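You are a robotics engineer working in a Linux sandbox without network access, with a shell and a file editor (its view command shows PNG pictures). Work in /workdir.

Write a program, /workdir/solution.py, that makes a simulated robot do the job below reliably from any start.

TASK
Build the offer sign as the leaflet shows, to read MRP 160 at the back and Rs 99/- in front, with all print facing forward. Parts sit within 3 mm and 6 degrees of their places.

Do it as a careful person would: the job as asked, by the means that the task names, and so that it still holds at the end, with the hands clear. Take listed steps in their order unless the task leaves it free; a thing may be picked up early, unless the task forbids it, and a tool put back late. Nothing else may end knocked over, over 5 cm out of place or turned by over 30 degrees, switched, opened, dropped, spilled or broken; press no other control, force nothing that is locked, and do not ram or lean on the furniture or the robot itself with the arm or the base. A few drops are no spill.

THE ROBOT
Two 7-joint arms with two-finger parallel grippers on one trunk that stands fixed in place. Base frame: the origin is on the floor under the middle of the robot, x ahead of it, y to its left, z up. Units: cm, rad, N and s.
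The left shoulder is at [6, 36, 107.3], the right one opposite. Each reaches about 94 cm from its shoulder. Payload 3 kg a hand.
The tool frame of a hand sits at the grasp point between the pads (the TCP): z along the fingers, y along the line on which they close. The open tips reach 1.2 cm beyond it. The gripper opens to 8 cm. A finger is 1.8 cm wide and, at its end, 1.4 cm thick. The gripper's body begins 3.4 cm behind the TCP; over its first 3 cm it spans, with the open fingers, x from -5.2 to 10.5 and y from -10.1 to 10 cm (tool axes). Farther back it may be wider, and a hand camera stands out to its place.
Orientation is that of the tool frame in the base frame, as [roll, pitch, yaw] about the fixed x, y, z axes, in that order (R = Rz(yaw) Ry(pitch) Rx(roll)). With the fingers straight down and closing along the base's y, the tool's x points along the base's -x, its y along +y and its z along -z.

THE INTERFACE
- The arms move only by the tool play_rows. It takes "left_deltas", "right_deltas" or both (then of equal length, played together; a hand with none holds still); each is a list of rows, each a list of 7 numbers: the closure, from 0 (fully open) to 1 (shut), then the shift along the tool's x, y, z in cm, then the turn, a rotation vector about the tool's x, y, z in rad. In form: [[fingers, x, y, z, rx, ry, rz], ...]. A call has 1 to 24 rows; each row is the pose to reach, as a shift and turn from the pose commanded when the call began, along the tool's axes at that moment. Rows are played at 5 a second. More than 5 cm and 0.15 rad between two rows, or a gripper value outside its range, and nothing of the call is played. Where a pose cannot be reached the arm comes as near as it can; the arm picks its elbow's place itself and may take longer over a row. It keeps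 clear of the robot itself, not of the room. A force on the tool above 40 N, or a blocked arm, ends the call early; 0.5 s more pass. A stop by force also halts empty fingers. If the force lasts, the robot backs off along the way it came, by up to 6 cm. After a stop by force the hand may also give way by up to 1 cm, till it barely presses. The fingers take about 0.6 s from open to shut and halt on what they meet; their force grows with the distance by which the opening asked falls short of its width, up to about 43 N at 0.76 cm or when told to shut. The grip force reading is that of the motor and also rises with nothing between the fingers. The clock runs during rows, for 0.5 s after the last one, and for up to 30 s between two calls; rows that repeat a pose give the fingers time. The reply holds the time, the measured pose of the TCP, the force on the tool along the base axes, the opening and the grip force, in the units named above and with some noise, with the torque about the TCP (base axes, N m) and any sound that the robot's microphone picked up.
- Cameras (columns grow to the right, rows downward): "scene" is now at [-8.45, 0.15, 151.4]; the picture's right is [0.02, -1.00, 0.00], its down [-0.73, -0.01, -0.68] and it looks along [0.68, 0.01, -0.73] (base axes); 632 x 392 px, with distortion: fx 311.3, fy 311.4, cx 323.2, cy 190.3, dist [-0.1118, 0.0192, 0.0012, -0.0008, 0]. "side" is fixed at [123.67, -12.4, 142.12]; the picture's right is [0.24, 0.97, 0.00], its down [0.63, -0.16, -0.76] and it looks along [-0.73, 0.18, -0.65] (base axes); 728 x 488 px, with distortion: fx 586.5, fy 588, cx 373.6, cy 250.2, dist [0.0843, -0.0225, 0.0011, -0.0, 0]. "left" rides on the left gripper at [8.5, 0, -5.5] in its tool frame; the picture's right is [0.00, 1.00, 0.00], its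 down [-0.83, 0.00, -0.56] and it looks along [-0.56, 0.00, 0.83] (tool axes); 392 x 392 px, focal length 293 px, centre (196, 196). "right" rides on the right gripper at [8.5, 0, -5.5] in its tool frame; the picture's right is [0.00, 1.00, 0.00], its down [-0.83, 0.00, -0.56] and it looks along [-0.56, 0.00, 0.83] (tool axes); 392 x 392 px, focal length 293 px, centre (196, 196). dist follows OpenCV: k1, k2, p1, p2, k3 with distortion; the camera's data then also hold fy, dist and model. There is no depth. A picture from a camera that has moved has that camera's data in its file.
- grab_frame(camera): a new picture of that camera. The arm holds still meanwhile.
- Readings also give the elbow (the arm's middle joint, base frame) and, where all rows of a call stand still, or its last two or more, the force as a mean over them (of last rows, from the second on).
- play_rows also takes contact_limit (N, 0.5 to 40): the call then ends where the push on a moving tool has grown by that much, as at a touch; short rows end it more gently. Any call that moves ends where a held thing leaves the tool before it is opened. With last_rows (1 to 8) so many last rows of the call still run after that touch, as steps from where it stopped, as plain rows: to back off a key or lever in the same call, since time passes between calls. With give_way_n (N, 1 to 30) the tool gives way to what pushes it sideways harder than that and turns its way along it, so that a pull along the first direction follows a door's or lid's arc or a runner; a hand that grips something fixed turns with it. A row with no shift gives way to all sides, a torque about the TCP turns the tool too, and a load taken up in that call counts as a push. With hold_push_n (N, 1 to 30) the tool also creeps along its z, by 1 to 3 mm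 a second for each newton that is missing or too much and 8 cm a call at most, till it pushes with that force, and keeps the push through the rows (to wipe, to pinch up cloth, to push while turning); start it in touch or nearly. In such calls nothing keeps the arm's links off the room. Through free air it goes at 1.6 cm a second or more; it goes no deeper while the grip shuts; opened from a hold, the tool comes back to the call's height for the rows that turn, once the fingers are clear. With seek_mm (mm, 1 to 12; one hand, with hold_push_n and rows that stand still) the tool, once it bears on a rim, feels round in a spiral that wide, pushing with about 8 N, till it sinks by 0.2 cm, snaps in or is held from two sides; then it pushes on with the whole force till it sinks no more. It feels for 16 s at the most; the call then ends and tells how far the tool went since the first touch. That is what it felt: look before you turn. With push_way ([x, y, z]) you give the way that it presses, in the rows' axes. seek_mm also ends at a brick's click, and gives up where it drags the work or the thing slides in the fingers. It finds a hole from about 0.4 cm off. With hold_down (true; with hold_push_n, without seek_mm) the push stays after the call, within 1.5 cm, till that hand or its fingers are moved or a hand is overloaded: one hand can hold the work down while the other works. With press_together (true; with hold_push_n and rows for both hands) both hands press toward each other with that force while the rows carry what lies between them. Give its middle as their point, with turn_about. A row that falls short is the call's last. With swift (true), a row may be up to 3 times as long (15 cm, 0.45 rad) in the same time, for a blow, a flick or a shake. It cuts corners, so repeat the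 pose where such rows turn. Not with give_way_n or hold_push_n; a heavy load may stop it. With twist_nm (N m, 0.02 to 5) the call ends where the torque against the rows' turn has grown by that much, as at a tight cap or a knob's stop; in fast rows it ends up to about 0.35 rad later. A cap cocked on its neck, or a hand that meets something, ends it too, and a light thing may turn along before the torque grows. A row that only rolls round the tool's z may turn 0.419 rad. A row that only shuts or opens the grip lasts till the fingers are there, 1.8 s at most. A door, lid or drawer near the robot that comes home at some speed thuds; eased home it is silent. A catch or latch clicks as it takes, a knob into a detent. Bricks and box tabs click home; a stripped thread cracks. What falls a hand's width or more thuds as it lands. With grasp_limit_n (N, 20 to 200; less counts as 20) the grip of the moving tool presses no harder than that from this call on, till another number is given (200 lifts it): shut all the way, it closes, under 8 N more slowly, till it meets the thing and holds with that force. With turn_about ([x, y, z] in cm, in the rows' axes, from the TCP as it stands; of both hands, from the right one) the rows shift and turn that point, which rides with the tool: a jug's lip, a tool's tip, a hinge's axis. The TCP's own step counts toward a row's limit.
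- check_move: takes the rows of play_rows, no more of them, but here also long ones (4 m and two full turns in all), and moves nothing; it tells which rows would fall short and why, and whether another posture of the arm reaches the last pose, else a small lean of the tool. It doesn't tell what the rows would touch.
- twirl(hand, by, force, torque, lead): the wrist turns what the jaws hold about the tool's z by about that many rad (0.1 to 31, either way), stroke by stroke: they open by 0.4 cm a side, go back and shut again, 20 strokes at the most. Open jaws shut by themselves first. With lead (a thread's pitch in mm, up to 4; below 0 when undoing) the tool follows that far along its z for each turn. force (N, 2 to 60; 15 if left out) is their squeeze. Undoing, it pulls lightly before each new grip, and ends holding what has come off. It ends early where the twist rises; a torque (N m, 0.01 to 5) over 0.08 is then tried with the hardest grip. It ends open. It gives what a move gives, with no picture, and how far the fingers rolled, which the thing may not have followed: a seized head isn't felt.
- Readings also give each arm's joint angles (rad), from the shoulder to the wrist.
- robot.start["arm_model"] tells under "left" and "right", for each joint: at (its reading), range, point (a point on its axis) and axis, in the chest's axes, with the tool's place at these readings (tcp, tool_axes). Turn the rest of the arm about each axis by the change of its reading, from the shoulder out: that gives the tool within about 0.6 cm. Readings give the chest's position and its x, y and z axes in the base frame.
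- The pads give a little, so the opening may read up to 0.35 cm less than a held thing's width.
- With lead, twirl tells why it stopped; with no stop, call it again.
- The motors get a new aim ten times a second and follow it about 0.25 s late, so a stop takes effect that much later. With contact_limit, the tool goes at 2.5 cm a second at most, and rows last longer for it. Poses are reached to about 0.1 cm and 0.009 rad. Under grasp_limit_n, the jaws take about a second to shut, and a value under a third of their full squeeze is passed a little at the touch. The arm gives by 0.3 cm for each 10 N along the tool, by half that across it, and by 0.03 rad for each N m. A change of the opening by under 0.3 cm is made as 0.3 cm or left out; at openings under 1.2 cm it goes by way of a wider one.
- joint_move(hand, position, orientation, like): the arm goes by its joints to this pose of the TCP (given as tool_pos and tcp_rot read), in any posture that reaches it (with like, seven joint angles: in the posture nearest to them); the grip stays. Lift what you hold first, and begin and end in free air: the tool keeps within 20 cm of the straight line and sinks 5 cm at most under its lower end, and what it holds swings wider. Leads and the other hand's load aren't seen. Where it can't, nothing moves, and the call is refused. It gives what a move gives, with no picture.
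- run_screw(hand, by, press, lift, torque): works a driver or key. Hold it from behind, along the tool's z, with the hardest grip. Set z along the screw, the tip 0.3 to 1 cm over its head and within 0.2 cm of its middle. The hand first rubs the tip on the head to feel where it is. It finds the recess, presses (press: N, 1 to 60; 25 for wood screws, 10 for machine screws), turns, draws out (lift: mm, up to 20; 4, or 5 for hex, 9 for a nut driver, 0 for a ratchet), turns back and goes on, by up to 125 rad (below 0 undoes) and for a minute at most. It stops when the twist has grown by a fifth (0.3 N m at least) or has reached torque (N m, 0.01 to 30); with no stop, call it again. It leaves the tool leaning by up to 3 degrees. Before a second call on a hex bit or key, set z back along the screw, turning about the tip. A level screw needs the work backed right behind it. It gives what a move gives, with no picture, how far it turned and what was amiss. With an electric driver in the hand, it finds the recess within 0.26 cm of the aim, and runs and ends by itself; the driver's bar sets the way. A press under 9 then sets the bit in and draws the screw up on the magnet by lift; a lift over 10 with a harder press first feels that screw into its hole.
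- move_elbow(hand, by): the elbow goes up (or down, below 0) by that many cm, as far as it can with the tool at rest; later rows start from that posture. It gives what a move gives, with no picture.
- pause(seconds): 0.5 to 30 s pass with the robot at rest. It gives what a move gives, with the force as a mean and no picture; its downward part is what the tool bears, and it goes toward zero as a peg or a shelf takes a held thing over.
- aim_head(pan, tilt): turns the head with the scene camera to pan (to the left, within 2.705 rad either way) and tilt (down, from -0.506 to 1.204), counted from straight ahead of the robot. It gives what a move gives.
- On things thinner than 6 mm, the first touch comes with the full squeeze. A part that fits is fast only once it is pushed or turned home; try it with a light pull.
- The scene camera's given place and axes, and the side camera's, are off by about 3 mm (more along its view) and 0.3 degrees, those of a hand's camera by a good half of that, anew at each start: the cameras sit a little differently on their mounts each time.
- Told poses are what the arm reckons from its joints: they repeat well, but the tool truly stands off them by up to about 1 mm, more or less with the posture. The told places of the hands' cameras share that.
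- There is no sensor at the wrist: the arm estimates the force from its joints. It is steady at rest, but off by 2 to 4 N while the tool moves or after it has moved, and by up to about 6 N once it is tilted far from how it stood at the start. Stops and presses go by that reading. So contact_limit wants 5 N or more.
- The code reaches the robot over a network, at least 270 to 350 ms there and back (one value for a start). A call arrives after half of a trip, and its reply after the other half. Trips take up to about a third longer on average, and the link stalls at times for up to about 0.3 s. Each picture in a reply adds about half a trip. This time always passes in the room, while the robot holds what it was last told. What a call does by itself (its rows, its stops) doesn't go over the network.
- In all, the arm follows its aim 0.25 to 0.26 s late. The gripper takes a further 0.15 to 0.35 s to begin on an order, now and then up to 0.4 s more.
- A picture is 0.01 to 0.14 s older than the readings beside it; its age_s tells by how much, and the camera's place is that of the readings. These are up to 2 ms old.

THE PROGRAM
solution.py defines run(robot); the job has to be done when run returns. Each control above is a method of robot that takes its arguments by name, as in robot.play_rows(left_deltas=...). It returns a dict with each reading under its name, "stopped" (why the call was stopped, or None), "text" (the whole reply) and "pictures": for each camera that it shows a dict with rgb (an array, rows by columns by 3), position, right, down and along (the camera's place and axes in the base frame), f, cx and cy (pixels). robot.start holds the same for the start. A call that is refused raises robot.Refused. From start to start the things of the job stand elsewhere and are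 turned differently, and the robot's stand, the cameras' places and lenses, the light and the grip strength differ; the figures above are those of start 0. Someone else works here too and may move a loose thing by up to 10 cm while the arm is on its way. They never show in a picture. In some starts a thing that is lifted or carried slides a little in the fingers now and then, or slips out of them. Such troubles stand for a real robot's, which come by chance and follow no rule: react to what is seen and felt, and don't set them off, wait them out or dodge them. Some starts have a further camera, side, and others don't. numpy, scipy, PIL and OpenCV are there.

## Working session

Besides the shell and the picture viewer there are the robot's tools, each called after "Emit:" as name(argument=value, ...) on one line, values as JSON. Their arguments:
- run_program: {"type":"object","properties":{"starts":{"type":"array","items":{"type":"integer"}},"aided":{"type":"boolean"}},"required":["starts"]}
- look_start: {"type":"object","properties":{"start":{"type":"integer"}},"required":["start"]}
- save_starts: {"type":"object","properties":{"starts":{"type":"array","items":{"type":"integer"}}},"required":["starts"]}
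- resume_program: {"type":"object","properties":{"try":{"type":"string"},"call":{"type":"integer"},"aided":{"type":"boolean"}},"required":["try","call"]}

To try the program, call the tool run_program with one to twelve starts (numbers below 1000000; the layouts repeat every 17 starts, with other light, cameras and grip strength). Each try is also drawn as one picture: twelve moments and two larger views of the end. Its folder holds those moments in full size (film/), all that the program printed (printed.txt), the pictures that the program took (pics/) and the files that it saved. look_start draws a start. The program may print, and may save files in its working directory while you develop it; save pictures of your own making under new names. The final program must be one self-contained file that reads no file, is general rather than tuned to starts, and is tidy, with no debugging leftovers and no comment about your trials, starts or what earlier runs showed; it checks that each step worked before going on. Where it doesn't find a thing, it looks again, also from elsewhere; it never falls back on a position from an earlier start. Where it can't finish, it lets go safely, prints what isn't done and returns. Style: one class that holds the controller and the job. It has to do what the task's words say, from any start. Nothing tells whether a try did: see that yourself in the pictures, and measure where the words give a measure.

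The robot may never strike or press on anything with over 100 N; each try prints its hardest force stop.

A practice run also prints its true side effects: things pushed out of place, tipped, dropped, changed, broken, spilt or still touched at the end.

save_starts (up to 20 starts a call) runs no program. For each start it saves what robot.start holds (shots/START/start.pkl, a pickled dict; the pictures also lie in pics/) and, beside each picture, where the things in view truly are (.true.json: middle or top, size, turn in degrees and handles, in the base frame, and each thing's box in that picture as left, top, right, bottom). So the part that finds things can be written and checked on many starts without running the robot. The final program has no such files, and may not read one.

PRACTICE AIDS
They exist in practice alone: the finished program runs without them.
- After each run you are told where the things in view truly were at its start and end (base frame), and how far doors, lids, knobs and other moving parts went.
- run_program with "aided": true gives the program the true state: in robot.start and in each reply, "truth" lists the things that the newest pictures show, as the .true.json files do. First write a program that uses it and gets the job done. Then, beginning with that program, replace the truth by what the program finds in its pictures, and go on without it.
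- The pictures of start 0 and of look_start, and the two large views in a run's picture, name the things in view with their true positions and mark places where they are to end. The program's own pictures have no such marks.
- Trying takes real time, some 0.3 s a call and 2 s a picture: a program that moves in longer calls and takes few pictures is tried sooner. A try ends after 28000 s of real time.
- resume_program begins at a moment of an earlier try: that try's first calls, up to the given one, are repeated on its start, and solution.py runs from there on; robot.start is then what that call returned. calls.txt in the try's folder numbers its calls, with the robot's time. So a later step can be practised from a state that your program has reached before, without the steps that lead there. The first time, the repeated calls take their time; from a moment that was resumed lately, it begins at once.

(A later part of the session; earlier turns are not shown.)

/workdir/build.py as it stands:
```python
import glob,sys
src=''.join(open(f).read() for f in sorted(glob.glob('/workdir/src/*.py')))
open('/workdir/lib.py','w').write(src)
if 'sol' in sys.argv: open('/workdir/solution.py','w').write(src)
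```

```bash
cd /workdir && tail -c +29001 src/e_job.py; cat src/g_hand.py src/z_dev.py
```

```text
    # Handling

    def confirm(self, part, earlier=()):
        """Look at a part, which has to be about where it was thought to be, and fit its pose; returns the pictures."""
        seen, others, pictures = altered(part), self.boxes_but(part), [*earlier, self.look(self.hand)]
        quality = align(seen, pictures[-1:], others, leeway(part))
        if quality < (0.4 if part.kind == "post" else 0.5):
            trace("confirm", seen, quality, part.pose)
            raise RuntimeError(f"the {name_of(part)} is not where it should be")
        if earlier:
            align(seen, pictures, others, np.maximum(leeway(part), (0, 0, 0.15, 0, 0, 0)))
        trace("confirm", seen, quality, part.pose)
        part.pose = seen.pose
        return pictures

    def finger_room(self, pose, width, part):
        """The widest useful opening that the neighbours leave at this pose."""
        gap = swept_gaps(pose[None], finger_boxes(width), self.boxes_but(part))[0]
        return min(width + float(np.clip(2 * (gap - 0.4), 0.5, 1.4)), 8.0)

    def pick(self, move):
        """Take hold of a part and lift it clear; returns the hold as it turned out."""
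        hand, part = move.hand, move.part
        opening = self.finger_room(part.pose @ move.grasp, move.width, part)
        back = way_back(part, part.pose @ move.grasp)
        self.travel(hand, shifted(part.pose @ move.grasp, HOVER * back), opening)
        pictures = self.confirm(part)
        self.line(hand, shifted(part.pose @ move.grasp, 2.0 * back), 1.0, contact_limit=8)
        pictures = self.confirm(part, pictures)
        goal = part.pose @ move.grasp
        if swept_gaps(goal[None], finger_boxes(opening), [self.table_box()])[0] < 0.5:
            self.touch(hand, shifted(goal, -0.6 * UP), 0.3, 6)
            self.rise(hand, 0.15)
        else:
            self.line(hand, goal, 1.0, contact_limit=8)
        self.confirm(part, pictures)
        found = inverse(self.tool(hand)) @ part.pose
        square, width = between_pads(part, found)
        self.set_opening(hand, 0.0)
        if not width - 0.45 < self.opening(hand) < move.width + 0.3:
            raise RuntimeError(f"the fingers missed the {name_of(part)}")
        self.held = SimpleNamespace(part=part, pose=square, grasped=square, width=self.opening(hand))
        self.rise(hand, 3.5 if part.kind == "post" and part.pose[2, 2] > 0.7 else 1.3)
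        cocked = [blend(found, square, share) for share in (0.0, 0.5)] if self.opening(hand) > width + 0.05 else []
        self.measure_hold(self.look(hand), cocked)
        return self.hold()

    def hold(self):
        """The present grasp, as the plans take it."""
        return SimpleNamespace(part=self.held.part, hand=self.hand, grasp=inverse(self.held.pose),
                               width=self.held.width + 0.1, slot=None, cost=0.0)

    def measure_hold(self, picture, cocked=()):
        """Fit the held part's pose in the hand, which changes when it slides."""
        tool, held, others = self.tool(self.hand), self.held, self.boxes_but(self.held.part)

        def fit(pose, spread, doubt):
            seen = altered(held.part, pose=tool @ pose)
            return align(seen, [picture], others, spread, tool) - doubt, inverse(tool) @ seen.pose

        fits = [fit(held.grasped, (0.06, 0.04, 0.06, 0.005, 0.015, 0.005), 0.0)]
        fits += [fit(pose, (0.15, 0.1, 0.15, 0.07, 0.05, 0.07), 0.0) for pose in cocked]
        if max(quality for quality, _ in fits) < 0.9:
            down = unit(-tool[2, :3] * (1, 0, 1))
            fits += [fit(shifted(held.grasped, slide * down), spread, doubt) for slide in (0.0, 0.5, 1.0, 1.5)
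                     for spread, doubt in (((0.06, 0.04, 0.25, 0.005, 0.015, 0.005), 0.05),
                                           ((0.2, 0.04, 0.3, 0.005, 0.12, 0.005), 0.15))]
        quality, pose = max(fits, key=lambda fit: fit[0])
        trace("hold", altered(held.part, pose=tool @ pose), [fit[0] for fit in fits], tool @ held.grasped)
        if quality > 0.3:
            held.pose, held.grasped = pose, held.grasped if pose is fits[0][1] else pose

    def owner_in(self, picture, slot):
        """The pose of the thing that has this place, as the picture shows it around the place."""
        seen, boxes = altered(slot.owner), self.boxes_but(slot.owner, self.held and self.held.part)
        if self.held:
            boxes += boxes_of([altered(self.held.part, pose=self.tool(self.hand) @ self.held.pose)])
        pivot = frame(carry(seen.pose, slot.pose[:3, 3] * (1, 1, 0)))
        quality = align(seen, [picture], boxes, (0.12, 0.12, 0.04, 0.001, 0.001, 0.008), pivot)
        trace("base", seen, quality, slot.owner.pose)
        if quality < 0.4:
            raise RuntimeError(f"the {slot.owner.kind} is not where it should be")
        return seen.pose

    def insert(self, move):
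        """Steer the held part over its place by sight and lower it in as far as the hand has room."""
        hand, slot = move.hand, move.slot
        place = inverse(slot.owner.pose) @ move.goal
        for attempt in range(4):
            for _ in range(2):
                picture = self.look(hand)
                self.measure_hold(picture)
                home = self.owner_in(picture, slot) @ place @ inverse(self.held.pose)
                self.line(hand, shifted(home, (slot.depth + 0.5) * UP), 1.0, contact_limit=10)
            shorts = np.arange(-0.1, slot.depth - 0.3, 0.1)
            poses = np.array([shifted(move.goal, short * UP) for short in shorts]) @ inverse(self.held.pose)
            clear = swept_gaps(poses, HAND_BOXES + finger_boxes(self.held.width), self.boxes_but(move.part)) > 0.1
            if not clear.any():
                raise RuntimeError(f"no room for the hand at the place of the {name_of(slot)}")
            goal = shifted(home, shorts[clear.argmax()] * UP)
            if self.touch(hand, goal, 0.3, 10) > 0.3 and (slot.kind != "post" or attempt > 1):
                trace("blocked", self.tool(hand)[:3, 3] - home[:3, 3])
                self.play(hand, [self.aims[hand]] * 3, hold_push_n=8, seek_mm=3, push_way=(-home[2, :3]).tolist())
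            trace("inserted", self.tool(hand)[:3, 3] - home[:3, 3], shorts[clear.argmax()])
            if self.tool(hand)[2, 3] < max(goal[2, 3] + 0.3, home[2, 3] + slot.depth / 2):
                return
            self.rise(hand, home[2, 3] + slot.depth + 1.0 - self.aims[hand][2, 3])
        raise RuntimeError(f"the {name_of(slot)} does not go in")

    def lower(self, move):
        """Lower the held part till it bears on the table."""
        self.measure_hold(self.look(move.hand))
        goal = move.goal @ inverse(self.held.pose)
        self.line(move.hand, shifted(goal, 1.0 * UP), 1.0, contact_limit=10)
        self.touch(move.hand, shifted(goal, -0.3 * UP), 0.3, 7)

    def release(self, hand):
        """Open the fingers and draw the hand straight up."""
        part, self.held = self.held and self.held.part, None
        self.set_opening(hand, self.finger_room(self.tool(hand), self.opening(hand), part))
        self.rise(hand, min(HOVER, self.table + 25 - self.tool(hand)[2, 3]))

    def put(self, move):
        """Bring the held part to the goal of the move, let go and see that it stands there."""
        hand, part, slot = move.hand, move.part, move.slot
        self.travel(hand, over_goal(move) @ inverse(self.held.pose))
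        if slot is None:
            self.lower(move)
            part.pose = move.goal
            self.release(hand)
            self.confirm(part)
            return
        self.insert(move)
        slot.part, part.pose = part, home_of(slot)
        self.release(hand)
        picture = self.look(hand)
        owner = self.owner_in(picture, slot)
        if not self.sits(slot, part, [picture], owner):
            raise RuntimeError(f"the {name_of(slot)} does not sit in its place")
        if slot.owner is self.base:
            self.move_base(owner)

    def carry_out(self, move):
        """Make a move; if the part lies otherwise in the fingers than planned, choose its goal anew."""
        trace("move", move)
        self.failed.append((move.hand, move.part.pose @ move.grasp))
        hold = self.pick(move)
        distance, angle = apart(hold.grasp, move.grasp)
        if not self.workable(altered(move, grasp=hold.grasp)) or distance > 0.5 or angle > 0.08:
            move = move.slot and self.best_move([hold], move.slot) or self.aside([hold])
            if move is None:
                raise RuntimeError(f"the {name_of(hold.part)} lies badly in the fingers")
            trace("move", move)
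        self.put(move)
        self.failed.pop()
        if not move.part.label:
            move.part.evidence = 0 * move.part.evidence
            self.read_closely()

    def free_hand(self):
        """After a setback: set down what the hand holds, and draw the hand back."""
        if self.held:
            move = self.aside([self.hold()])
            self.put(move) if move else self.let_go()
        elif self.hand:
            self.release(self.hand)

    def let_go(self):
        """Lower what the hand holds straight down till it bears on something, and let go of it."""
        here = self.aims[self.hand]
        self.touch(self.hand, shifted(here, (self.table + 1 - here[2, 3]) * UP), 1.0, 7)
        self.release(self.hand)

    # The job

    def assemble(self):
        for _ in self.slots:
            move = self.early_move()
            if move is None:
                break
            self.carry_out(move)
        for slot in self.slots:
            for _ in range(6):
                if not slot.part:
                    self.carry_out(self.next_move(slot))
            if not slot.part:
                raise RuntimeError(f"the {name_of(slot)} does not get to its place")

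    def restore_spares(self):
        """Stand the spare blocks that were knocked over up again where they stood."""
        for part in [part for part in self.loose() if part.kind == "block" and part.pose[2, 2] < 0.9]:
            for _ in range(4):
                boxes, stand = self.boxes_but(part), self.stands.get(part.label)
                holds = self.holds(part, boxes)
                back = stand is not None and self.first_workable(self.pair(holds, [stand], boxes, 0.2, 40))
                move = back or self.aside(holds)
                if move:
                    self.carry_out(move)
                if back or not move:
                    break

    def inspect(self):
        """Look at the finished sign from the front."""
        pictures, yaw = [], yaw_of(self.base.pose)
        for x, turn in ((-7, -0.3), (7, 0.3)):
            goal = viewing(carry(self.base.pose, (x, -13, 27)), yaw + np.pi / 2 + turn, np.radians(60))
            for hand in sorted(HANDS, key=lambda side: side != self.hand):
                if self.view_from(hand, goal):
                    pictures.append(self.look(hand))
                    break
        for slot in self.slots if pictures else ():
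            if not self.sits(slot, slot.part, pictures, self.base.pose):
                raise RuntimeError(f"the {name_of(slot)} does not sit in its place")

    def build(self):
        """Work till the sign stands; after each setback look at everything anew, from other places."""
        for offset in OFFSETS:
            try:
                self.free_hand()
                self.survey(offset)
                self.assemble()
                self.restore_spares()
                self.inspect()
                break
            except (RuntimeError, self.robot.Refused) as setback:
                print(f"Setback: {setback}.")
                trace("setback", setback)
        try:
            if self.held:
                self.let_go()
            if self.hand:
                self.travel(self.hand, PARKS[self.hand], 8.0)
        except (RuntimeError, self.robot.Refused) as setback:
            print(f"The arm is not back at rest: {setback}.")
        missing = [name_of(slot) for slot in self.slots if not slot.part]
        print(f"Not in place: {', '.join(missing)}." if missing else "The sign is built.")


def run(robot):
    SignBuilder(robot).build()


import pickle, time, traceback
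DEV = SimpleNamespace(truth={}, log=None, t=0, meta=[], B=None, n=0)
NAMES = {'1': 'one', '6': 'six', '0': 'zero', '8': 'eight', '9': 'nine', '5': 'five', '/-': 'stroke', 'MRP': 'red', 'Rs': 'green word', 'BLEACH': 'header', 'post': 'sign post'}


def say(*args):
    if DEV.log:
        print('%6.1f' % DEV.t, *args, file=DEV.log, flush=True)


def fmt(v, n=2):
    return '[' + ' '.join('%.*f' % (n, x) for x in np.ravel(v)) + ']'


def versus(item):
    name = NAMES.get(item.label) or {'base': 'sign base', 'holder': 'holder', 'leaflet': 'leaflet'}.get(item.kind) or item.colour
    ts = [t for t in DEV.truth if name in t['name'] and (item.kind != 'post' or 'holder' not in t['name'])]
    if not ts:
        return ''
    t = min(ts, key=lambda t: length(np.array(t['centre']) - item.pose[:3, 3]))
    return 'err %s yaw %.1f tilt %.1f/%s' % (fmt(item.pose[:3, 3] - t['centre']), (np.degrees(yaw_of(item.pose)) - t['yaw'] + 180) % 360 - 180, np.degrees(np.arccos(np.clip(item.pose[2, 2], -1, 1))), t['tilt'])


def change(a, b):
    return fmt(a[:3, 3] - b[:3, 3]) + fmt(np.degrees(turn_of(a @ inverse(b))), 1)


def trace(kind, *a):
    if not DEV.log:
        return
    if kind in ('play', 'joint_move'):
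        hand, n, options, st = a
        DEV.t = st['t']
        say('  .', kind, hand[0], n, options or '', fmt(st[hand + '_tool_pos']), 'o%.2f g%.0f' % (st[hand + '_opening'], st[hand + '_grasp_force']), 'F' + fmt(st[hand + '_wrist_force'], 0), 'q' + fmt(st[hand + '_joint angles'], 1), 'e%.0f' % st[hand + '_elbow'][1], (st['stopped'] or '')[:70], st.get('heard') or '')
    elif kind == 'candidate':
        say('  . cand', a[0].kind, a[0].colour, fmt(a[0].pose[:3, 3], 1), 's%.2f q%.2f' % a[1:3])
    elif kind in ('confirm', 'hold', 'base', 'sits'):
        say(' ', kind, a[0].label or '', 'q' + fmt(a[1]), 'moved', change(a[0].pose, a[2]), versus(a[0]))
    elif kind == 'survey':
        B = a[0]
        say('SURVEY table %.2f' % B.table, *(h + change(B.mounts[h], np.eye(4)) for h in HANDS))
        for item in B.things():
            say('   ', item.kind, item.colour or '', item.label, fmt(item.pose[:3, 3], 1), versus(item))
            if item.pose[2, 2] < .99 or not item.label and item.colour: say('ODD', item.kind, item.colour, item.label, fmt(item.pose[:3, 3], 1), 'up' + fmt(item.pose[2, :3]), versus(item))
        for t in DEV.truth:
            if t['tilt'] > 5 and 'leaflet' not in t['name']: say('TRUE', t['name'], t['centre'], t['tilt'])
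    elif kind == 'move':
        m = a[0]
        say('MOVE', m.part.label, m.hand, 'to slot' if m.slot else 'to table ' + fmt(m.goal[:3, 3], 1), 'w%.2f cost %.1f' % (m.width, m.cost), 'lean %.0f->%.0f' % tuple(np.degrees(np.arccos(np.clip(-(p @ m.grasp)[2, 2], -1, 1))) for p in (m.part.pose, m.goal)))
    elif kind == 'setback':
        say('SETBACK', a[0], '<-', ' '.join('%s:%d' % (f.name, f.lineno) for f in traceback.extract_tb(a[0].__traceback__)))
        snapshot()
    else:
        say(' ', kind, *(fmt(x) if not isinstance(x, str) else x for x in a))


def keep(picture, reply, builder):
    if reply.get('truth'):
        names = {t['name'] for t in reply['truth']}
        DEV.truth = reply['truth'] + [t for t in DEV.truth if t['name'] not in names]
    data = {k: v for k, v in reply['pictures'][picture.camera].items() if k != 'rgb'}
    held = builder.held and (builder.held.part.kind, builder.held.part.colour, builder.held.pose)
    DEV.meta.append(dict(data, camera=picture.camera, pose=picture.pose, fingers=picture.fingers, truth=reply.get('truth'), held=held, t=DEV.t,
                         tool=builder.tool(picture.camera) if picture.camera in HANDS else None,
                         things=[(i.kind, i.colour, i.label, i.pose) for i in builder.things()]))
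    say('  . picture', len(DEV.meta) - 1)
    return picture


def snapshot():
    pickle.dump(DEV.meta, open('meta.pkl', 'wb'))


DROPS = 0
DROP_KINDS = ('block', 'post', 'header')
DROP_CHANCE = 0.3


class Clumsy(SignBuilder):
    left = None

    def put(self, move):
        if self.left is None:
            self.left, self.random = DROPS, np.random.default_rng(int(1000 * abs(self.robot.start['right_tool_pos'][0] + self.robot.start['left_tool_pos'][1])))
        if self.left and move.part.kind in DROP_KINDS and self.random.random() < DROP_CHANCE:
            poses = self.way_to(move.hand, over_goal(move) @ inverse(self.held.pose), 0.0)
            if poses:
                self.left -= 1
                self.follow(move.hand, poses[:1 + int(self.random.random() * len(poses))])
                say('DROP', move.part.label, fmt((self.tool(move.hand) @ self.held.pose)[:3, 3], 1))
                held, self.held = self.held, None
                self.set_opening(move.hand, held.width + 0.5)
                self.held = held
                self.set_opening(move.hand, 0.0)
        super().put(move)


def run(robot):
    DEV.log = open('log.txt', 'w')
    DEV.B = Clumsy(robot)
    try:
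        DEV.B.build()
    finally:
        snapshot()
        say('END')
```

```bash
cd /workdir && python build.py sol && cat plan1.py mc.py sm.sh lg.sh && nproc && free -g | head -2
```

```text
from data import *
import time,sys
LAB={'one':'1','six':'6','zero':'0','eight':'8','nine':'9','five':'5','stroke':'/-','red':'MRP','green':'Rs','header':'BLEACH','sign post':'post'}
def setup(i):
    st=pickle.load(open(f'shots/{i}/start.pkl','rb')); B=SignBuilder(SimpleNamespace(start=st)); B.table=74.0; B.hand='right'
    B.inside,B.bare=table_maps(views(i)[:9],74.0)
    for t in Ws[i]:
        n=t['name']
        if n=='sign base': B.base=thing('base',tpose(t))
        elif 'leaflet' in n: B.leaflet=thing('leaflet',tpose(t))
        elif 'holder' in n: B.holder=thing('holder',tpose(t))
        elif [k for k in LAB if k in n]:
            kind='block' if 'block' in n else n.split()[1]; p=thing(kind,tpose(t),{'post':'grey','header':'green'}.get(kind,n.split()[0])); p.label=[v for k,v in LAB.items() if k in n][0]; B.parts.append(p)
    B.move_base(B.base.pose)
    return B
def desc(m,slot):
    T=m.part.pose@m.grasp; return '%s%s:%s%d/w%.1f/c%.1f'%('' if slot else '*',m.part.label,m.hand[0],round(np.degrees(np.arccos(min(1,-T[2,2])))),m.width,m.cost)
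def simulate(B):
    s=''
    def do(m,slot):
        nonlocal s
        s+=' '+desc(m,slot); h=m.hand; B.state=dict(B.state); B.state[h+'_opening']=m.width+1; B.closure[h]=1-(m.width+1)/8
        a=shifted(m.part.pose@m.grasp,HOVER*UP); b=shifted(m.goal@m.grasp,((slot.depth if slot else 0)+2.5)*UP)
        if B.route(h,B.last if h==B.hand else PARKS[h],a,m.width+1) is None: s+='[NOWAY1]'
        B.held=SimpleNamespace(part=m.part,pose=inverse(m.grasp),width=m.width)
        if B.route(h,m.part.pose@m.grasp,b,m.width,B.held) is None: s+='[NOWAY2]'
        B.held=None; m.part.pose=m.goal; B.hand=h; B.aims[h]=B.last=shifted(m.goal@m.grasp,HOVER*UP)
        if B.route(h,B.last,PARKS[h],m.width+1) is None: s+='[NOPARK]'
        if slot: slot.part=m.part
    B.aims['right']=B.last=PARKS['right']
    for _ in range(6):
        m=B.early_move()
        if not m: break
        s+=' EARLY'; do(m,None)
    for slot in B.slots:
        for _ in range(4):
            if slot.part: break
            try: m=B.next_move(slot); do(m,m.slot)
            except RuntimeError as e:
                s+=' FAIL(%s)'%slot.label; p=[p for p in B.loose() if p.label==slot.label][0]; p.pose=B.base.pose@slot.pose; slot.part=p
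    return s
if __name__=='__main__':
    for i in map(int,sys.argv[1:]):
        B=setup(i); t0=time.time(); print(i,simulate(B),'t%.0f'%(time.time()-t0),flush=True)
# mc.py KIND n seed: random fallen poses near the carry paths; which can be held / brought on
from plan1 import *
import lib
kind,n,seed=sys.argv[1],int(sys.argv[2]),int(sys.argv[3]); deep=len(sys.argv)>4
rng=np.random.default_rng(seed); cache={}; tot={}
import copy
def case():
    while True:
        i=int(rng.integers(17))
        if i not in cache: cache[i]=setup(i)
        B=copy.copy(cache[i]); B.parts=[altered(p) for p in B.parts]; B.slots=[altered(s) for s in B.slots]
        k=int(rng.integers(8)) if kind=='block' else 8+int(rng.integers(2)) if kind=='post' else 10
        for s in B.slots[:k]:
            p=[p for p in B.loose() if p.label==s.label][0]; p.pose=home_of(s); s.part=p
        s=B.slots[k]; p=[p for p in B.loose() if p.label==s.label][0]
        for _ in range(20):
            xy=p.pose[:2,3]+rng.random()*(home_of(s)[:2,3]-p.pose[:2,3])+rng.normal(size=2)*3
            rest=LYING[0] if kind=='post' else RESTS[rng.choice([3,4,3,4,3,4,1,2,5])] if kind=='block' else RESTS[rng.choice([3,4])]
            T=upright(*xy,74+np.abs(rest[2,:3])@p.shape.half,rng.random()*6.28)@rest
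            if gap_between(boxes_of([altered(p,pose=T)]),B.boxes_but(p))>0.02 and map_value(B.inside,T[:3,3])>1.5: p.pose=T; return i,B,s,p
if __name__=='__main__':
  for _ in range(n):
    i,B,s,p=case(); t=time.time()
    if deep:
        B.parts=[q for q in B.parts if q is p or q.label!=p.label or any(x.part is q for x in B.slots)]; r=''
        try:
            for _ in range(6):
                if s.part: break
                m=B.next_move(s); r+=' '+desc(m,m.slot is s)+('' if m.slot is s else 'H' if m.slot else 'r%d'%[k for k in range(6) if RESTS[k] is rest_of(m.goal)][0]); m.part.pose=m.goal; B.hand=m.hand; B.aims[m.hand]=shifted(m.goal@m.grasp,HOVER*UP)
                if m.slot is s: s.part=m.part
        except RuntimeError as e: r+=' FAIL'
        print(i,'ok ' if s.part else 'BAD',r,'t%.0f'%(time.time()-t),flush=True)
    else:
        r='square' if B.holds(p,B.boxes_but(p)) else 'skew' if B.holds(p,B.boxes_but(p),SKEWED) else 'none'
        tot[r]=tot.get(r,0)+1
  print(kind,tot)
#!/bin/bash
# compact summary of a run's log
grep -E 'SETBACK|MOVE|DROP|ODD|TRUE|END' $1/log.txt | sed -E 's/ +/ /g' | cut -c1-${2:-150}
#!/bin/bash
# lg.sh RUN t0 t1 : detailed log between two times
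awk -v a=$2 -v b=$3 '$1>=a && $1<=b' runs/$1*/log.txt | grep -vE ' cand ' | sed -E "s/'push_way[^}]*//; s/ +/ /g; s/q\[[-0-9. ]{25,}\] e-?[0-9]+//; s/stopped in row/STOP/; s/\{'contact_limit': ([0-9]+)\}/c\1/; s/the force on the tool changed.*/touch/; s/ \. play//; s/ \. picture/ pic/" | cut -c1-${4:-150}
2
               total        used        free      shared  buff/cache   available
Mem:               3           0           3           0           0           3
```

Emit:
run_program(starts=[41,42,43,44], aided=true)

```text
start 41: the program ran to its end; ended at 563 s after 341 calls; force stops 0; side effects: none; picture: runs/020_start41/film.png
truly, at the start (base frame, cm): sign base middle [62.2, 2.6, 76.9], turned -1.0 degrees; red word block middle [46.8, -9.1, 76.3], turned 45.0 degrees; white one block middle [45.9, 1.9, 76.3], turned -57.0 degrees; white six block middle [82.6, 3.2, 76.3], turned 95.0 degrees; white zero block middle [42.5, 7.7, 76.3], turned 17.0 degrees; green word block middle [56.6, -16.0, 76.3], turned 128.0 degrees; yellow nine block middle [68.4, -6.9, 76.3], turned 164.0 degrees; yellow nine block middle [66.8, -15.6, 76.3], turned -77.0 degrees; yellow stroke block middle [58.0, -10.2, 76.3], turned 5.0 degrees; sign post middle [76.1, 11.4, 79.3], turned -101.0 degrees; sign post middle [80.9, 10.4, 79.3], turned -101.0 degrees; sign header middle [48.7, 15.4, 77.1], turned 8.0 degrees; sign leaflet middle [67.3, 30.6, 87.3], turned 0.0 degrees; white eight block middle [48.2, -3.5, 76.3], turned -4.0 degrees; post holder middle [78.5, 10.9, 75.5], turned 79.0 degrees; yellow five block middle [77.5, 3.5, 76.3], turned -2.0 degrees
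truly, at the end (base frame, cm): sign base middle [62.1, 2.5, 76.9], turned -1.0 degrees; red word block middle [55.5, 3.1, 80.9], turned 0.0 degrees; white one block middle [59.9, 3.0, 80.9], turned -1.0 degrees; white six block middle [64.3, 3.0, 80.9], turned -1.0 degrees; white zero block middle [68.7, 2.9, 80.9], turned -1.0 degrees; green word block middle [55.4, -1.5, 77.1], turned -1.0 degrees; yellow nine block middle [64.2, -1.6, 77.1], turned -1.0 degrees; yellow nine block middle [59.8, -1.5, 77.1], turned -1.0 degrees; yellow stroke block middle [68.6, -1.7, 77.1], turned -1.0 degrees; sign post middle [55.1, 6.9, 81.5], turned 13.0 degrees; sign post middle [69.1, 6.7, 81.5], turned 148.0 degrees; sign header middle [62.1, 6.7, 87.6], turned -1.0 degrees; sign leaflet middle [67.3, 30.6, 87.3], turned 0.0 degrees
The sign is built.

start 42: the program ran to its end; ended at 2489 s after 1275 calls; force stops 0; side effects: none; picture: runs/020_start42/film.png
truly, at the start (base frame, cm): sign base middle [57.6, 2.8, 76.9], turned 0.0 degrees; red word block middle [57.5, -7.4, 76.3], turned -152.0 degrees; white one block middle [39.0, -9.7, 76.3], turned 141.0 degrees; white six block middle [82.4, 7.5, 76.3], turned -119.0 degrees; white zero block middle [41.6, 9.7, 76.3], turned -30.0 degrees; green word block middle [67.3, -14.6, 76.3], turned -125.0 degrees; yellow nine block middle [71.4, -7.9, 76.3], turned 75.0 degrees; yellow nine block middle [49.8, -13.6, 76.3], turned -27.0 degrees; yellow stroke block middle [60.1, -12.3, 76.3], turned 34.0 degrees; sign post middle [71.6, 9.0, 79.3], turned -72.0 degrees; sign post middle [76.2, 10.5, 79.3], turned -72.0 degrees; sign header middle [57.6, 13.4, 77.1], turned 172.0 degrees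; sign leaflet middle [56.0, 34.4, 87.3], turned 2.0 degrees; white eight block middle [43.2, -3.5, 76.3], turned -4.0 degrees; post holder middle [73.9, 9.7, 75.5], turned 108.0 degrees; yellow five block middle [72.5, 3.5, 76.3], turned -2.0 degrees
truly, at the end (base frame, cm): sign base middle [57.6, 2.8, 76.9], turned 0.0 degrees; red word block middle [51.0, 3.3, 80.9], turned 0.0 degrees; white one block middle [55.4, 3.3, 80.9], turned 0.0 degrees; white six block middle [59.8, 3.3, 80.9], turned 0.0 degrees; white zero block middle [64.2, 3.2, 80.9], turned -2.0 degrees; green word block middle [51.0, -1.3, 77.1], turned 0.0 degrees; yellow nine block middle [59.8, -1.3, 77.1], turned 0.0 degrees; yellow nine block middle [55.4, -1.3, 77.1], turned 0.0 degrees; yellow stroke block middle [64.2, -1.4, 77.1], turned 0.0 degrees; sign post middle [50.7, 7.1, 81.6], turned 11.0 degrees; sign post middle [76.1, 10.5, 79.4], turned -77.0 degrees; sign header middle [58.2, 7.1, 86.5], turned 0.0 degrees; sign leaflet middle [56.0, 34.4, 87.3], turned 2.0 degrees
Setback: no room for the hand at the place of the white block 6.
Setback: the part slipped out of the fingers.
Setback: the green block Rs does not get to its place.
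Setback: the part slipped out of the fingers.
Setback: the header does not sit in its place.
Setback: the post does not go in.
Setback: the post is not to be seen.
Setback: the header does not sit in its place.
Setback: the post is not where it should be.
Setback: the post is not to be seen.
Setback: no way to take hold of the post.
Setback: the post is not to be seen.
Setback: no way to take hold of the post.
Setback: no way to take hold of the post.
Setback: the post is not to be seen.
Not in place: post, post, header.

start 43: the program ran to its end; ended at 534 s after 323 calls; force stops 0; side effects: none; picture: runs/020_start43/film.png
truly, at the start (base frame, cm): sign base middle [52.8, 2.1, 76.9], turned 0.0 degrees; red word block middle [71.4, -2.1, 76.3], turned 44.0 degrees; white one block middle [31.7, -7.3, 76.3], turned -179.0 degrees; white six block middle [74.4, 26.0, 76.3], turned 6.0 degrees; white zero block middle [37.8, -13.8, 76.3], turned -148.0 degrees; green word block middle [58.2, -7.4, 76.3], turned -165.0 degrees; yellow nine block middle [66.5, -1.3, 76.3], turned 50.0 degrees; yellow nine block middle [29.2, -15.4, 76.3], turned -86.0 degrees; yellow stroke block middle [38.1, -9.2, 76.3], turned 22.0 degrees; sign post middle [60.4, 13.0, 79.3], turned -95.0 degrees; sign post middle [65.2, 12.6, 79.3], turned -95.0 degrees; sign header middle [41.4, 12.0, 77.1], turned 6.0 degrees; sign leaflet middle [49.2, 32.8, 87.3], turned 2.0 degrees; yellow five block middle [67.5, 3.5, 76.3], turned -2.0 degrees; post holder middle [62.8, 12.8, 75.5], turned 85.0 degrees; white eight block middle [38.2, -3.5, 76.3], turned -4.0 degrees
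truly, at the end (base frame, cm): sign base middle [52.8, 2.1, 76.9], turned 0.0 degrees; red word block middle [46.2, 2.6, 80.9], turned 0.0 degrees; white one block middle [50.6, 2.6, 80.9], turned 0.0 degrees; white six block middle [55.0, 2.6, 80.9], turned 0.0 degrees; white zero block middle [59.4, 2.6, 80.9], turned 0.0 degrees; green word block middle [46.2, -2.0, 77.1], turned 0.0 degrees; yellow nine block middle [55.0, -2.0, 77.1], turned 0.0 degrees; yellow nine block middle [50.6, -2.0, 77.1], turned 0.0 degrees; yellow stroke block middle [59.4, -2.0, 77.1], turned 0.0 degrees; sign post middle [45.8, 6.4, 81.5], turned -161.0 degrees; sign post middle [59.8, 6.4, 81.5], turned -121.0 degrees; sign header middle [52.8, 6.4, 87.6], turned 0.0 degrees; sign leaflet middle [49.2, 32.8, 87.3], turned 2.0 degrees
The sign is built.

start 44: the program ran to its end; ended at 520 s after 307 calls; force stops 0; side effects: none; picture: runs/020_start44/film.png
truly, at the start (base frame, cm): sign base middle [62.8, 2.1, 76.9], turned 0.0 degrees; red word block middle [87.6, 11.8, 76.3], turned -20.0 degrees; white one block middle [38.6, -11.6, 76.3], turned 124.0 degrees; white six block middle [75.3, -8.4, 76.3], turned 59.0 degrees; white zero block middle [55.9, -11.0, 76.3], turned 167.0 degrees; green word block middle [61.6, -7.2, 76.3], turned -139.0 degrees; yellow nine block middle [68.2, -7.3, 76.3], turned 119.0 degrees; yellow nine block middle [80.1, -10.8, 76.3], turned 149.0 degrees; yellow stroke block middle [77.2, -16.1, 76.3], turned 172.0 degrees; sign post middle [72.1, 18.1, 79.3], turned -114.0 degrees; sign post middle [76.5, 16.1, 79.3], turned -114.0 degrees; sign header middle [53.7, 16.0, 77.1], turned -15.0 degrees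; sign leaflet middle [68.3, 32.5, 87.3], turned -2.0 degrees; post holder middle [74.3, 17.1, 75.5], turned 66.0 degrees; white eight block middle [48.2, -3.5, 76.3], turned -4.0 degrees; yellow five block middle [77.5, 3.5, 76.3], turned -2.0 degrees
truly, at the end (base frame, cm): sign base middle [62.8, 2.1, 76.9], turned 0.0 degrees; red word block middle [56.2, 2.6, 80.9], turned 0.0 degrees; white one block middle [60.6, 2.6, 80.9], turned 0.0 degrees; white six block middle [64.9, 2.6, 80.9], turned 0.0 degrees; white zero block middle [69.4, 2.6, 80.9], turned 0.0 degrees; green word block middle [56.2, -2.0, 77.1], turned 0.0 degrees; yellow nine block middle [60.6, -2.0, 77.1], turned 0.0 degrees; yellow nine block middle [65.0, -2.0, 77.1], turned 0.0 degrees; yellow stroke block middle [69.4, -2.1, 77.1], turned 0.0 degrees; sign post middle [69.8, 6.4, 81.5], turned 175.0 degrees; sign post middle [55.8, 6.4, 81.5], turned -166.0 degrees; sign header middle [62.7, 6.3, 87.6], turned 0.0 degrees; sign leaflet middle [68.3, 32.5, 87.3], turned -2.0 degrees
The sign is built.
```

```bash
cd /workdir && grep -hE 'felt|SURVEY' runs/020_start4[134]/log.txt | cut -c1-150; ./sm.sh runs/020_start42 170
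```

```text
  87.2   felt [-0.09] stopped in row 12 (l [0.60 -0.30 1.00]
 100.5 SURVEY table 74.01 left[-0.05 -0.03 0.29][-0.1 -0.0 0.1] right[0.10 -0.08 -0.12][-0.1 -0.1 0.1]
  87.6   felt [0.10] stopped in row 12 (l [0.00 0.40 -0.40]
 118.3 SURVEY table 74.04 left[0.02 0.04 0.27][-0.2 0.0 0.0] right[-0.11 0.01 -0.31][-0.1 0.0 0.1]
  88.4   felt [0.15] stopped in row 11 (l [0.20 2.00 1.50]
 111.1 SURVEY table 74.04 left[0.07 -0.03 0.09][0.1 0.2 -0.2] right[-0.08 0.13 -0.25][-0.1 -0.0 -0.3]
 136.8 ODD block yellow None [90.6 8.8 76.3] up[-0.00 -0.00 1.00] err [18.15 5.27 0.05] yaw 93.9 tilt 0.0/0
 136.8 MOVE MRP left to slot w1.80 cost 0.7 lean 0->0
 171.6 MOVE 1 left to slot w1.80 cost 1.0 lean 0->0
 204.8 MOVE 6 left to slot w3.95 cost 10.4 lean 20->20
 222.5 MOVE 6 left to slot w2.96 cost 2.3 lean 12->12
 235.1 SETBACK no room for the hand at the place of the white block 6 <- build:1732 assemble:1696 carry_out:1665 put:1848 put:1644 insert:1610
 306.0 ODD block yellow None [91.8 8.7 75.9] up[-0.25 -0.95 0.16] err [19.26 5.20 -0.42] yaw -82.9 tilt 80.8/0
 306.0 MOVE 6 left to table [42.0 -12.0 76.3] w2.80 cost 5.5 lean 10->10
 363.6 MOVE 6 left to slot w1.80 cost 0.7 lean 0->0
 392.4 MOVE 0 right to slot w1.80 cost 1.2 lean 0->0
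 428.5 MOVE Rs left to slot w2.80 cost 2.1 lean 0->0
 453.4 SETBACK the part slipped out of the fingers <- build:1732 assemble:1696 carry_out:1665 put:1848 put:1637 travel:1097 follow:1024 play:1017
 515.9 ODD block green None [52.5 -6.6 74.9] up[0.00 1.00 -0.00] err [0.11 0.03 0.03] yaw 179.7 tilt 90.0/90
 515.9 ODD block yellow None [91.7 8.9 75.0] up[-0.00 1.00 -0.00] err [19.18 5.36 -1.35] yaw 94.6 tilt 90.0/0
 515.9 TRUE green word block [52.4, -6.6, 74.9] 90
 515.9 MOVE None right to table [78.0 -12.0 74.9] w4.60 cost 22.0 lean 0->0
 574.5 MOVE None right to table [81.0 -12.0 76.3] w2.80 cost 15.8 lean 30->60
 633.1 MOVE Rs right to table [78.0 -12.0 76.3] w1.80 cost 0.8 lean 0->0
 671.5 MOVE Rs right to table [78.0 -12.0 76.3] w1.80 cost 0.7 lean 0->0
 707.8 MOVE Rs right to table [78.0 -12.0 76.3] w1.80 cost 0.7 lean 0->0
 736.5 MOVE Rs right to table [78.0 -12.0 76.3] w1.80 cost 0.7 lean 0->0
 765.8 SETBACK the green block Rs does not get to its place <- build:1732 assemble:1698
 832.0 ODD block green Rs [78.2 -12.1 76.3] up[0.00 0.00 -1.00] err [0.11 -0.08 0.03] yaw -0.8 tilt 180.0/180
 832.0 ODD block yellow None [91.7 8.8 75.0] up[-0.00 1.00 -0.00] err [19.15 5.33 -1.35] yaw 95.2 tilt 90.0/0
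 832.0 TRUE green word block [78.1, -12.0, 76.3] 180
 832.0 MOVE Rs right to table [75.0 -15.0 76.3] w1.80 cost 1.1 lean 0->0
 886.3 MOVE Rs right to table [75.0 -15.0 76.3] w1.80 cost 0.7 lean 0->0
 916.0 MOVE Rs right to table [75.0 -15.0 76.3] w1.80 cost 0.7 lean 0->0
 933.1 MOVE Rs right to table [81.0 -9.0 76.3] w1.90 cost 0.5 lean 15->15
 938.6 SETBACK the part slipped out of the fingers <- build:1732 assemble:1696 carry_out:1665 put:1848 put:1637 travel:1097 follow:1024 play:1017
1006.4 ODD block green Rs [73.1 -15.0 75.4] up[1.00 0.00 -0.00] err [0.06 -0.01 0.04] yaw -135.1 tilt 90.0/90
1006.4 ODD block yellow None [91.6 8.6 75.6] up[0.16 0.99 0.06] err [19.12 5.11 -0.74] yaw 94.6 tilt 86.7/0
1006.4 TRUE green word block [73.0, -15.0, 75.4] 90
1006.4 MOVE Rs right to table [78.0 -12.0 75.4] w1.80 cost 17.9 lean 0->0
1068.9 MOVE Rs right to table [66.0 -15.0 76.3] w1.80 cost 17.6 lean 30->60
1102.8 MOVE Rs left to slot w2.80 cost 1.6 lean 0->0
1138.8 MOVE 9 left to slot w1.80 cost 3.8 lean 0->0
1165.7 MOVE 9 left to slot w1.80 cost 3.8 lean 0->0
1197.7 MOVE /- right to slot w3.64 cost 8.2 lean 20->20
1226.3 MOVE /- right to slot w3.00 cost 2.2 lean 14->14
1240.3 MOVE post right to slot w1.20 cost 0.7 lean 0->0
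1281.0 MOVE BLEACH right to table [78.0 -6.0 77.1] w2.40 cost 10.6 lean 20->20
1323.3 MOVE BLEACH right to slot w2.40 cost 1.0 lean 0->0
1360.3 SETBACK the header does not sit in its place <- build:1732 assemble:1696 carry_out:1665 put:1848 put:1650
1448.9 ODD block yellow None [90.3 8.7 76.3] up[-0.00 -0.00 1.00] err [17.82 5.20 0.03] yaw 95.5 tilt 0.0/0
1448.9 TRUE sign header [58.2, 6.9, 86.5] 9
1448.9 MOVE post left to slot w1.20 cost 0.5 lean 0->0
1529.2 SETBACK the post does not go in <- build:1732 assemble:1696 carry_out:1665 put:1848 put:1644 insert:1619
1629.9 ODD header green BLEACH [58.0 6.1 86.0] up[-0.33 0.00 0.94] err [0.09 0.01 0.04] yaw 0.3 tilt 19.2/19
1629.9 ODD block yellow None [91.7 8.6 76.2] up[-0.53 -0.84 0.10] err [19.24 5.11 -0.11] yaw -82.0 tilt 84.5/0
1629.9 TRUE sign post [76.1, 10.5, 79.4] 6
1629.9 TRUE sign header [57.9, 6.1, 86.0] 19
1629.9 MOVE BLEACH right to table [57.0 -12.0 77.1] w2.40 cost 1.0 lean 19->0
1664.8 SETBACK the post is not to be seen <- build:1732 assemble:1696 next_move:1475
1765.3 ODD block yellow None [92.3 8.8 76.3] up[-0.00 -0.00 1.00] err [19.84 5.27 0.01] yaw 83.7 tilt 0.0/0
1765.3 TRUE sign post [76.1, 10.5, 79.4] 6
1765.3 MOVE BLEACH left to slot w2.40 cost 1.0 lean 0->0
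1826.1 SETBACK the header does not sit in its place <- build:1734 inspect:1724
1915.0 ODD block yellow None [91.9 8.4 74.9] up[-0.00 1.00 -0.00] err [19.36 4.91 -1.35] yaw 93.8 tilt 90.0/0
1915.0 TRUE sign post [76.1, 10.5, 79.4] 6
1915.0 TRUE sign header [58.2, 7.1, 86.5] 11
1915.0 MOVE post left to slot w1.20 cost 0.5 lean 0->0
1918.6 SETBACK the post is not where it should be <- build:1732 assemble:1696 carry_out:1658 pick:1538 confirm:1520
2010.5 ODD header green BLEACH [58.2 7.1 86.5] up[-0.19 0.02 0.98] err [0.04 0.02 -0.02] yaw -0.6 tilt 10.8/11
2010.5 ODD block yellow None [91.6 8.6 75.5] up[-0.15 -0.99 0.07] err [19.13 5.10 -0.82] yaw -85.0 tilt 86.0/0
2010.5 TRUE sign post [76.1, 10.5, 79.4] 6
2010.5 TRUE sign header [58.2, 7.1, 86.5] 11
2010.5 SETBACK the post is not to be seen <- build:1732 assemble:1696 next_move:1475
2109.1 ODD block yellow None [90.2 8.6 76.3] up[-0.00 -0.00 1.00] err [17.71 5.15 0.04] yaw 92.4 tilt 0.0/0
2109.1 ODD header green BLEACH [58.3 7.1 86.5] up[-0.19 0.01 0.98] err [0.09 -0.01 0.00] yaw -0.4 tilt 10.7/11
2109.1 TRUE sign post [76.1, 10.5, 79.4] 6
2109.1 TRUE sign header [58.2, 7.1, 86.5] 11
2109.1 SETBACK no way to take hold of the post <- build:1732 assemble:1696 next_move:1482
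2212.6 ODD header green BLEACH [58.3 7.1 86.5] up[-0.19 0.01 0.98] err [0.10 -0.02 0.03] yaw -0.5 tilt 10.8/11
2212.6 ODD block yellow None [91.9 8.7 76.3] up[-0.56 -0.83 0.01] err [19.38 5.22 0.05] yaw -85.7 tilt 89.4/0
2212.6 TRUE sign post [76.1, 10.5, 79.4] 6
2212.6 TRUE sign header [58.2, 7.1, 86.5] 11
2212.6 SETBACK the post is not to be seen <- build:1732 assemble:1696 next_move:1475
2275.9 ODD header green BLEACH [58.3 7.1 86.6] up[-0.19 0.01 0.98] err [0.12 0.01 0.07] yaw -0.5 tilt 10.7/11
2275.9 ODD block yellow None [91.7 8.8 75.0] up[-0.00 1.00 -0.00] err [19.17 5.34 -1.33] yaw 94.4 tilt 90.0/0
2275.9 TRUE sign post [76.1, 10.5, 79.4] 6
2275.9 TRUE sign header [58.2, 7.1, 86.5] 11
2275.9 SETBACK no way to take hold of the post <- build:1732 assemble:1696 next_move:1482
2368.1 ODD header green BLEACH [58.3 7.1 86.5] up[-0.19 0.01 0.98] err [0.10 -0.00 0.00] yaw -0.5 tilt 10.8/11
2368.1 ODD block yellow None [91.8 8.8 74.9] up[-0.00 1.00 0.00] err [19.29 5.34 -1.36] yaw 94.5 tilt 90.0/0
2368.1 TRUE sign post [76.1, 10.5, 79.4] 6
2368.1 TRUE sign header [58.2, 7.1, 86.5] 11
2368.1 SETBACK no way to take hold of the post <- build:1732 assemble:1696 next_move:1482
2461.8 ODD header green BLEACH [58.3 7.1 86.5] up[-0.18 0.01 0.98] err [0.10 -0.01 0.02] yaw -0.4 tilt 10.6/11
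2461.8 ODD block yellow None [91.6 8.6 75.5] up[-0.14 0.99 -0.05] err [19.13 5.10 -0.82] yaw -85.4 tilt 92.7/0
2461.8 TRUE sign post [76.1, 10.5, 79.4] 6
2461.8 TRUE sign header [58.2, 7.1, 86.5] 11
2461.8 SETBACK the post is not to be seen <- build:1732 assemble:1696 next_move:1475
2489.3 END
```

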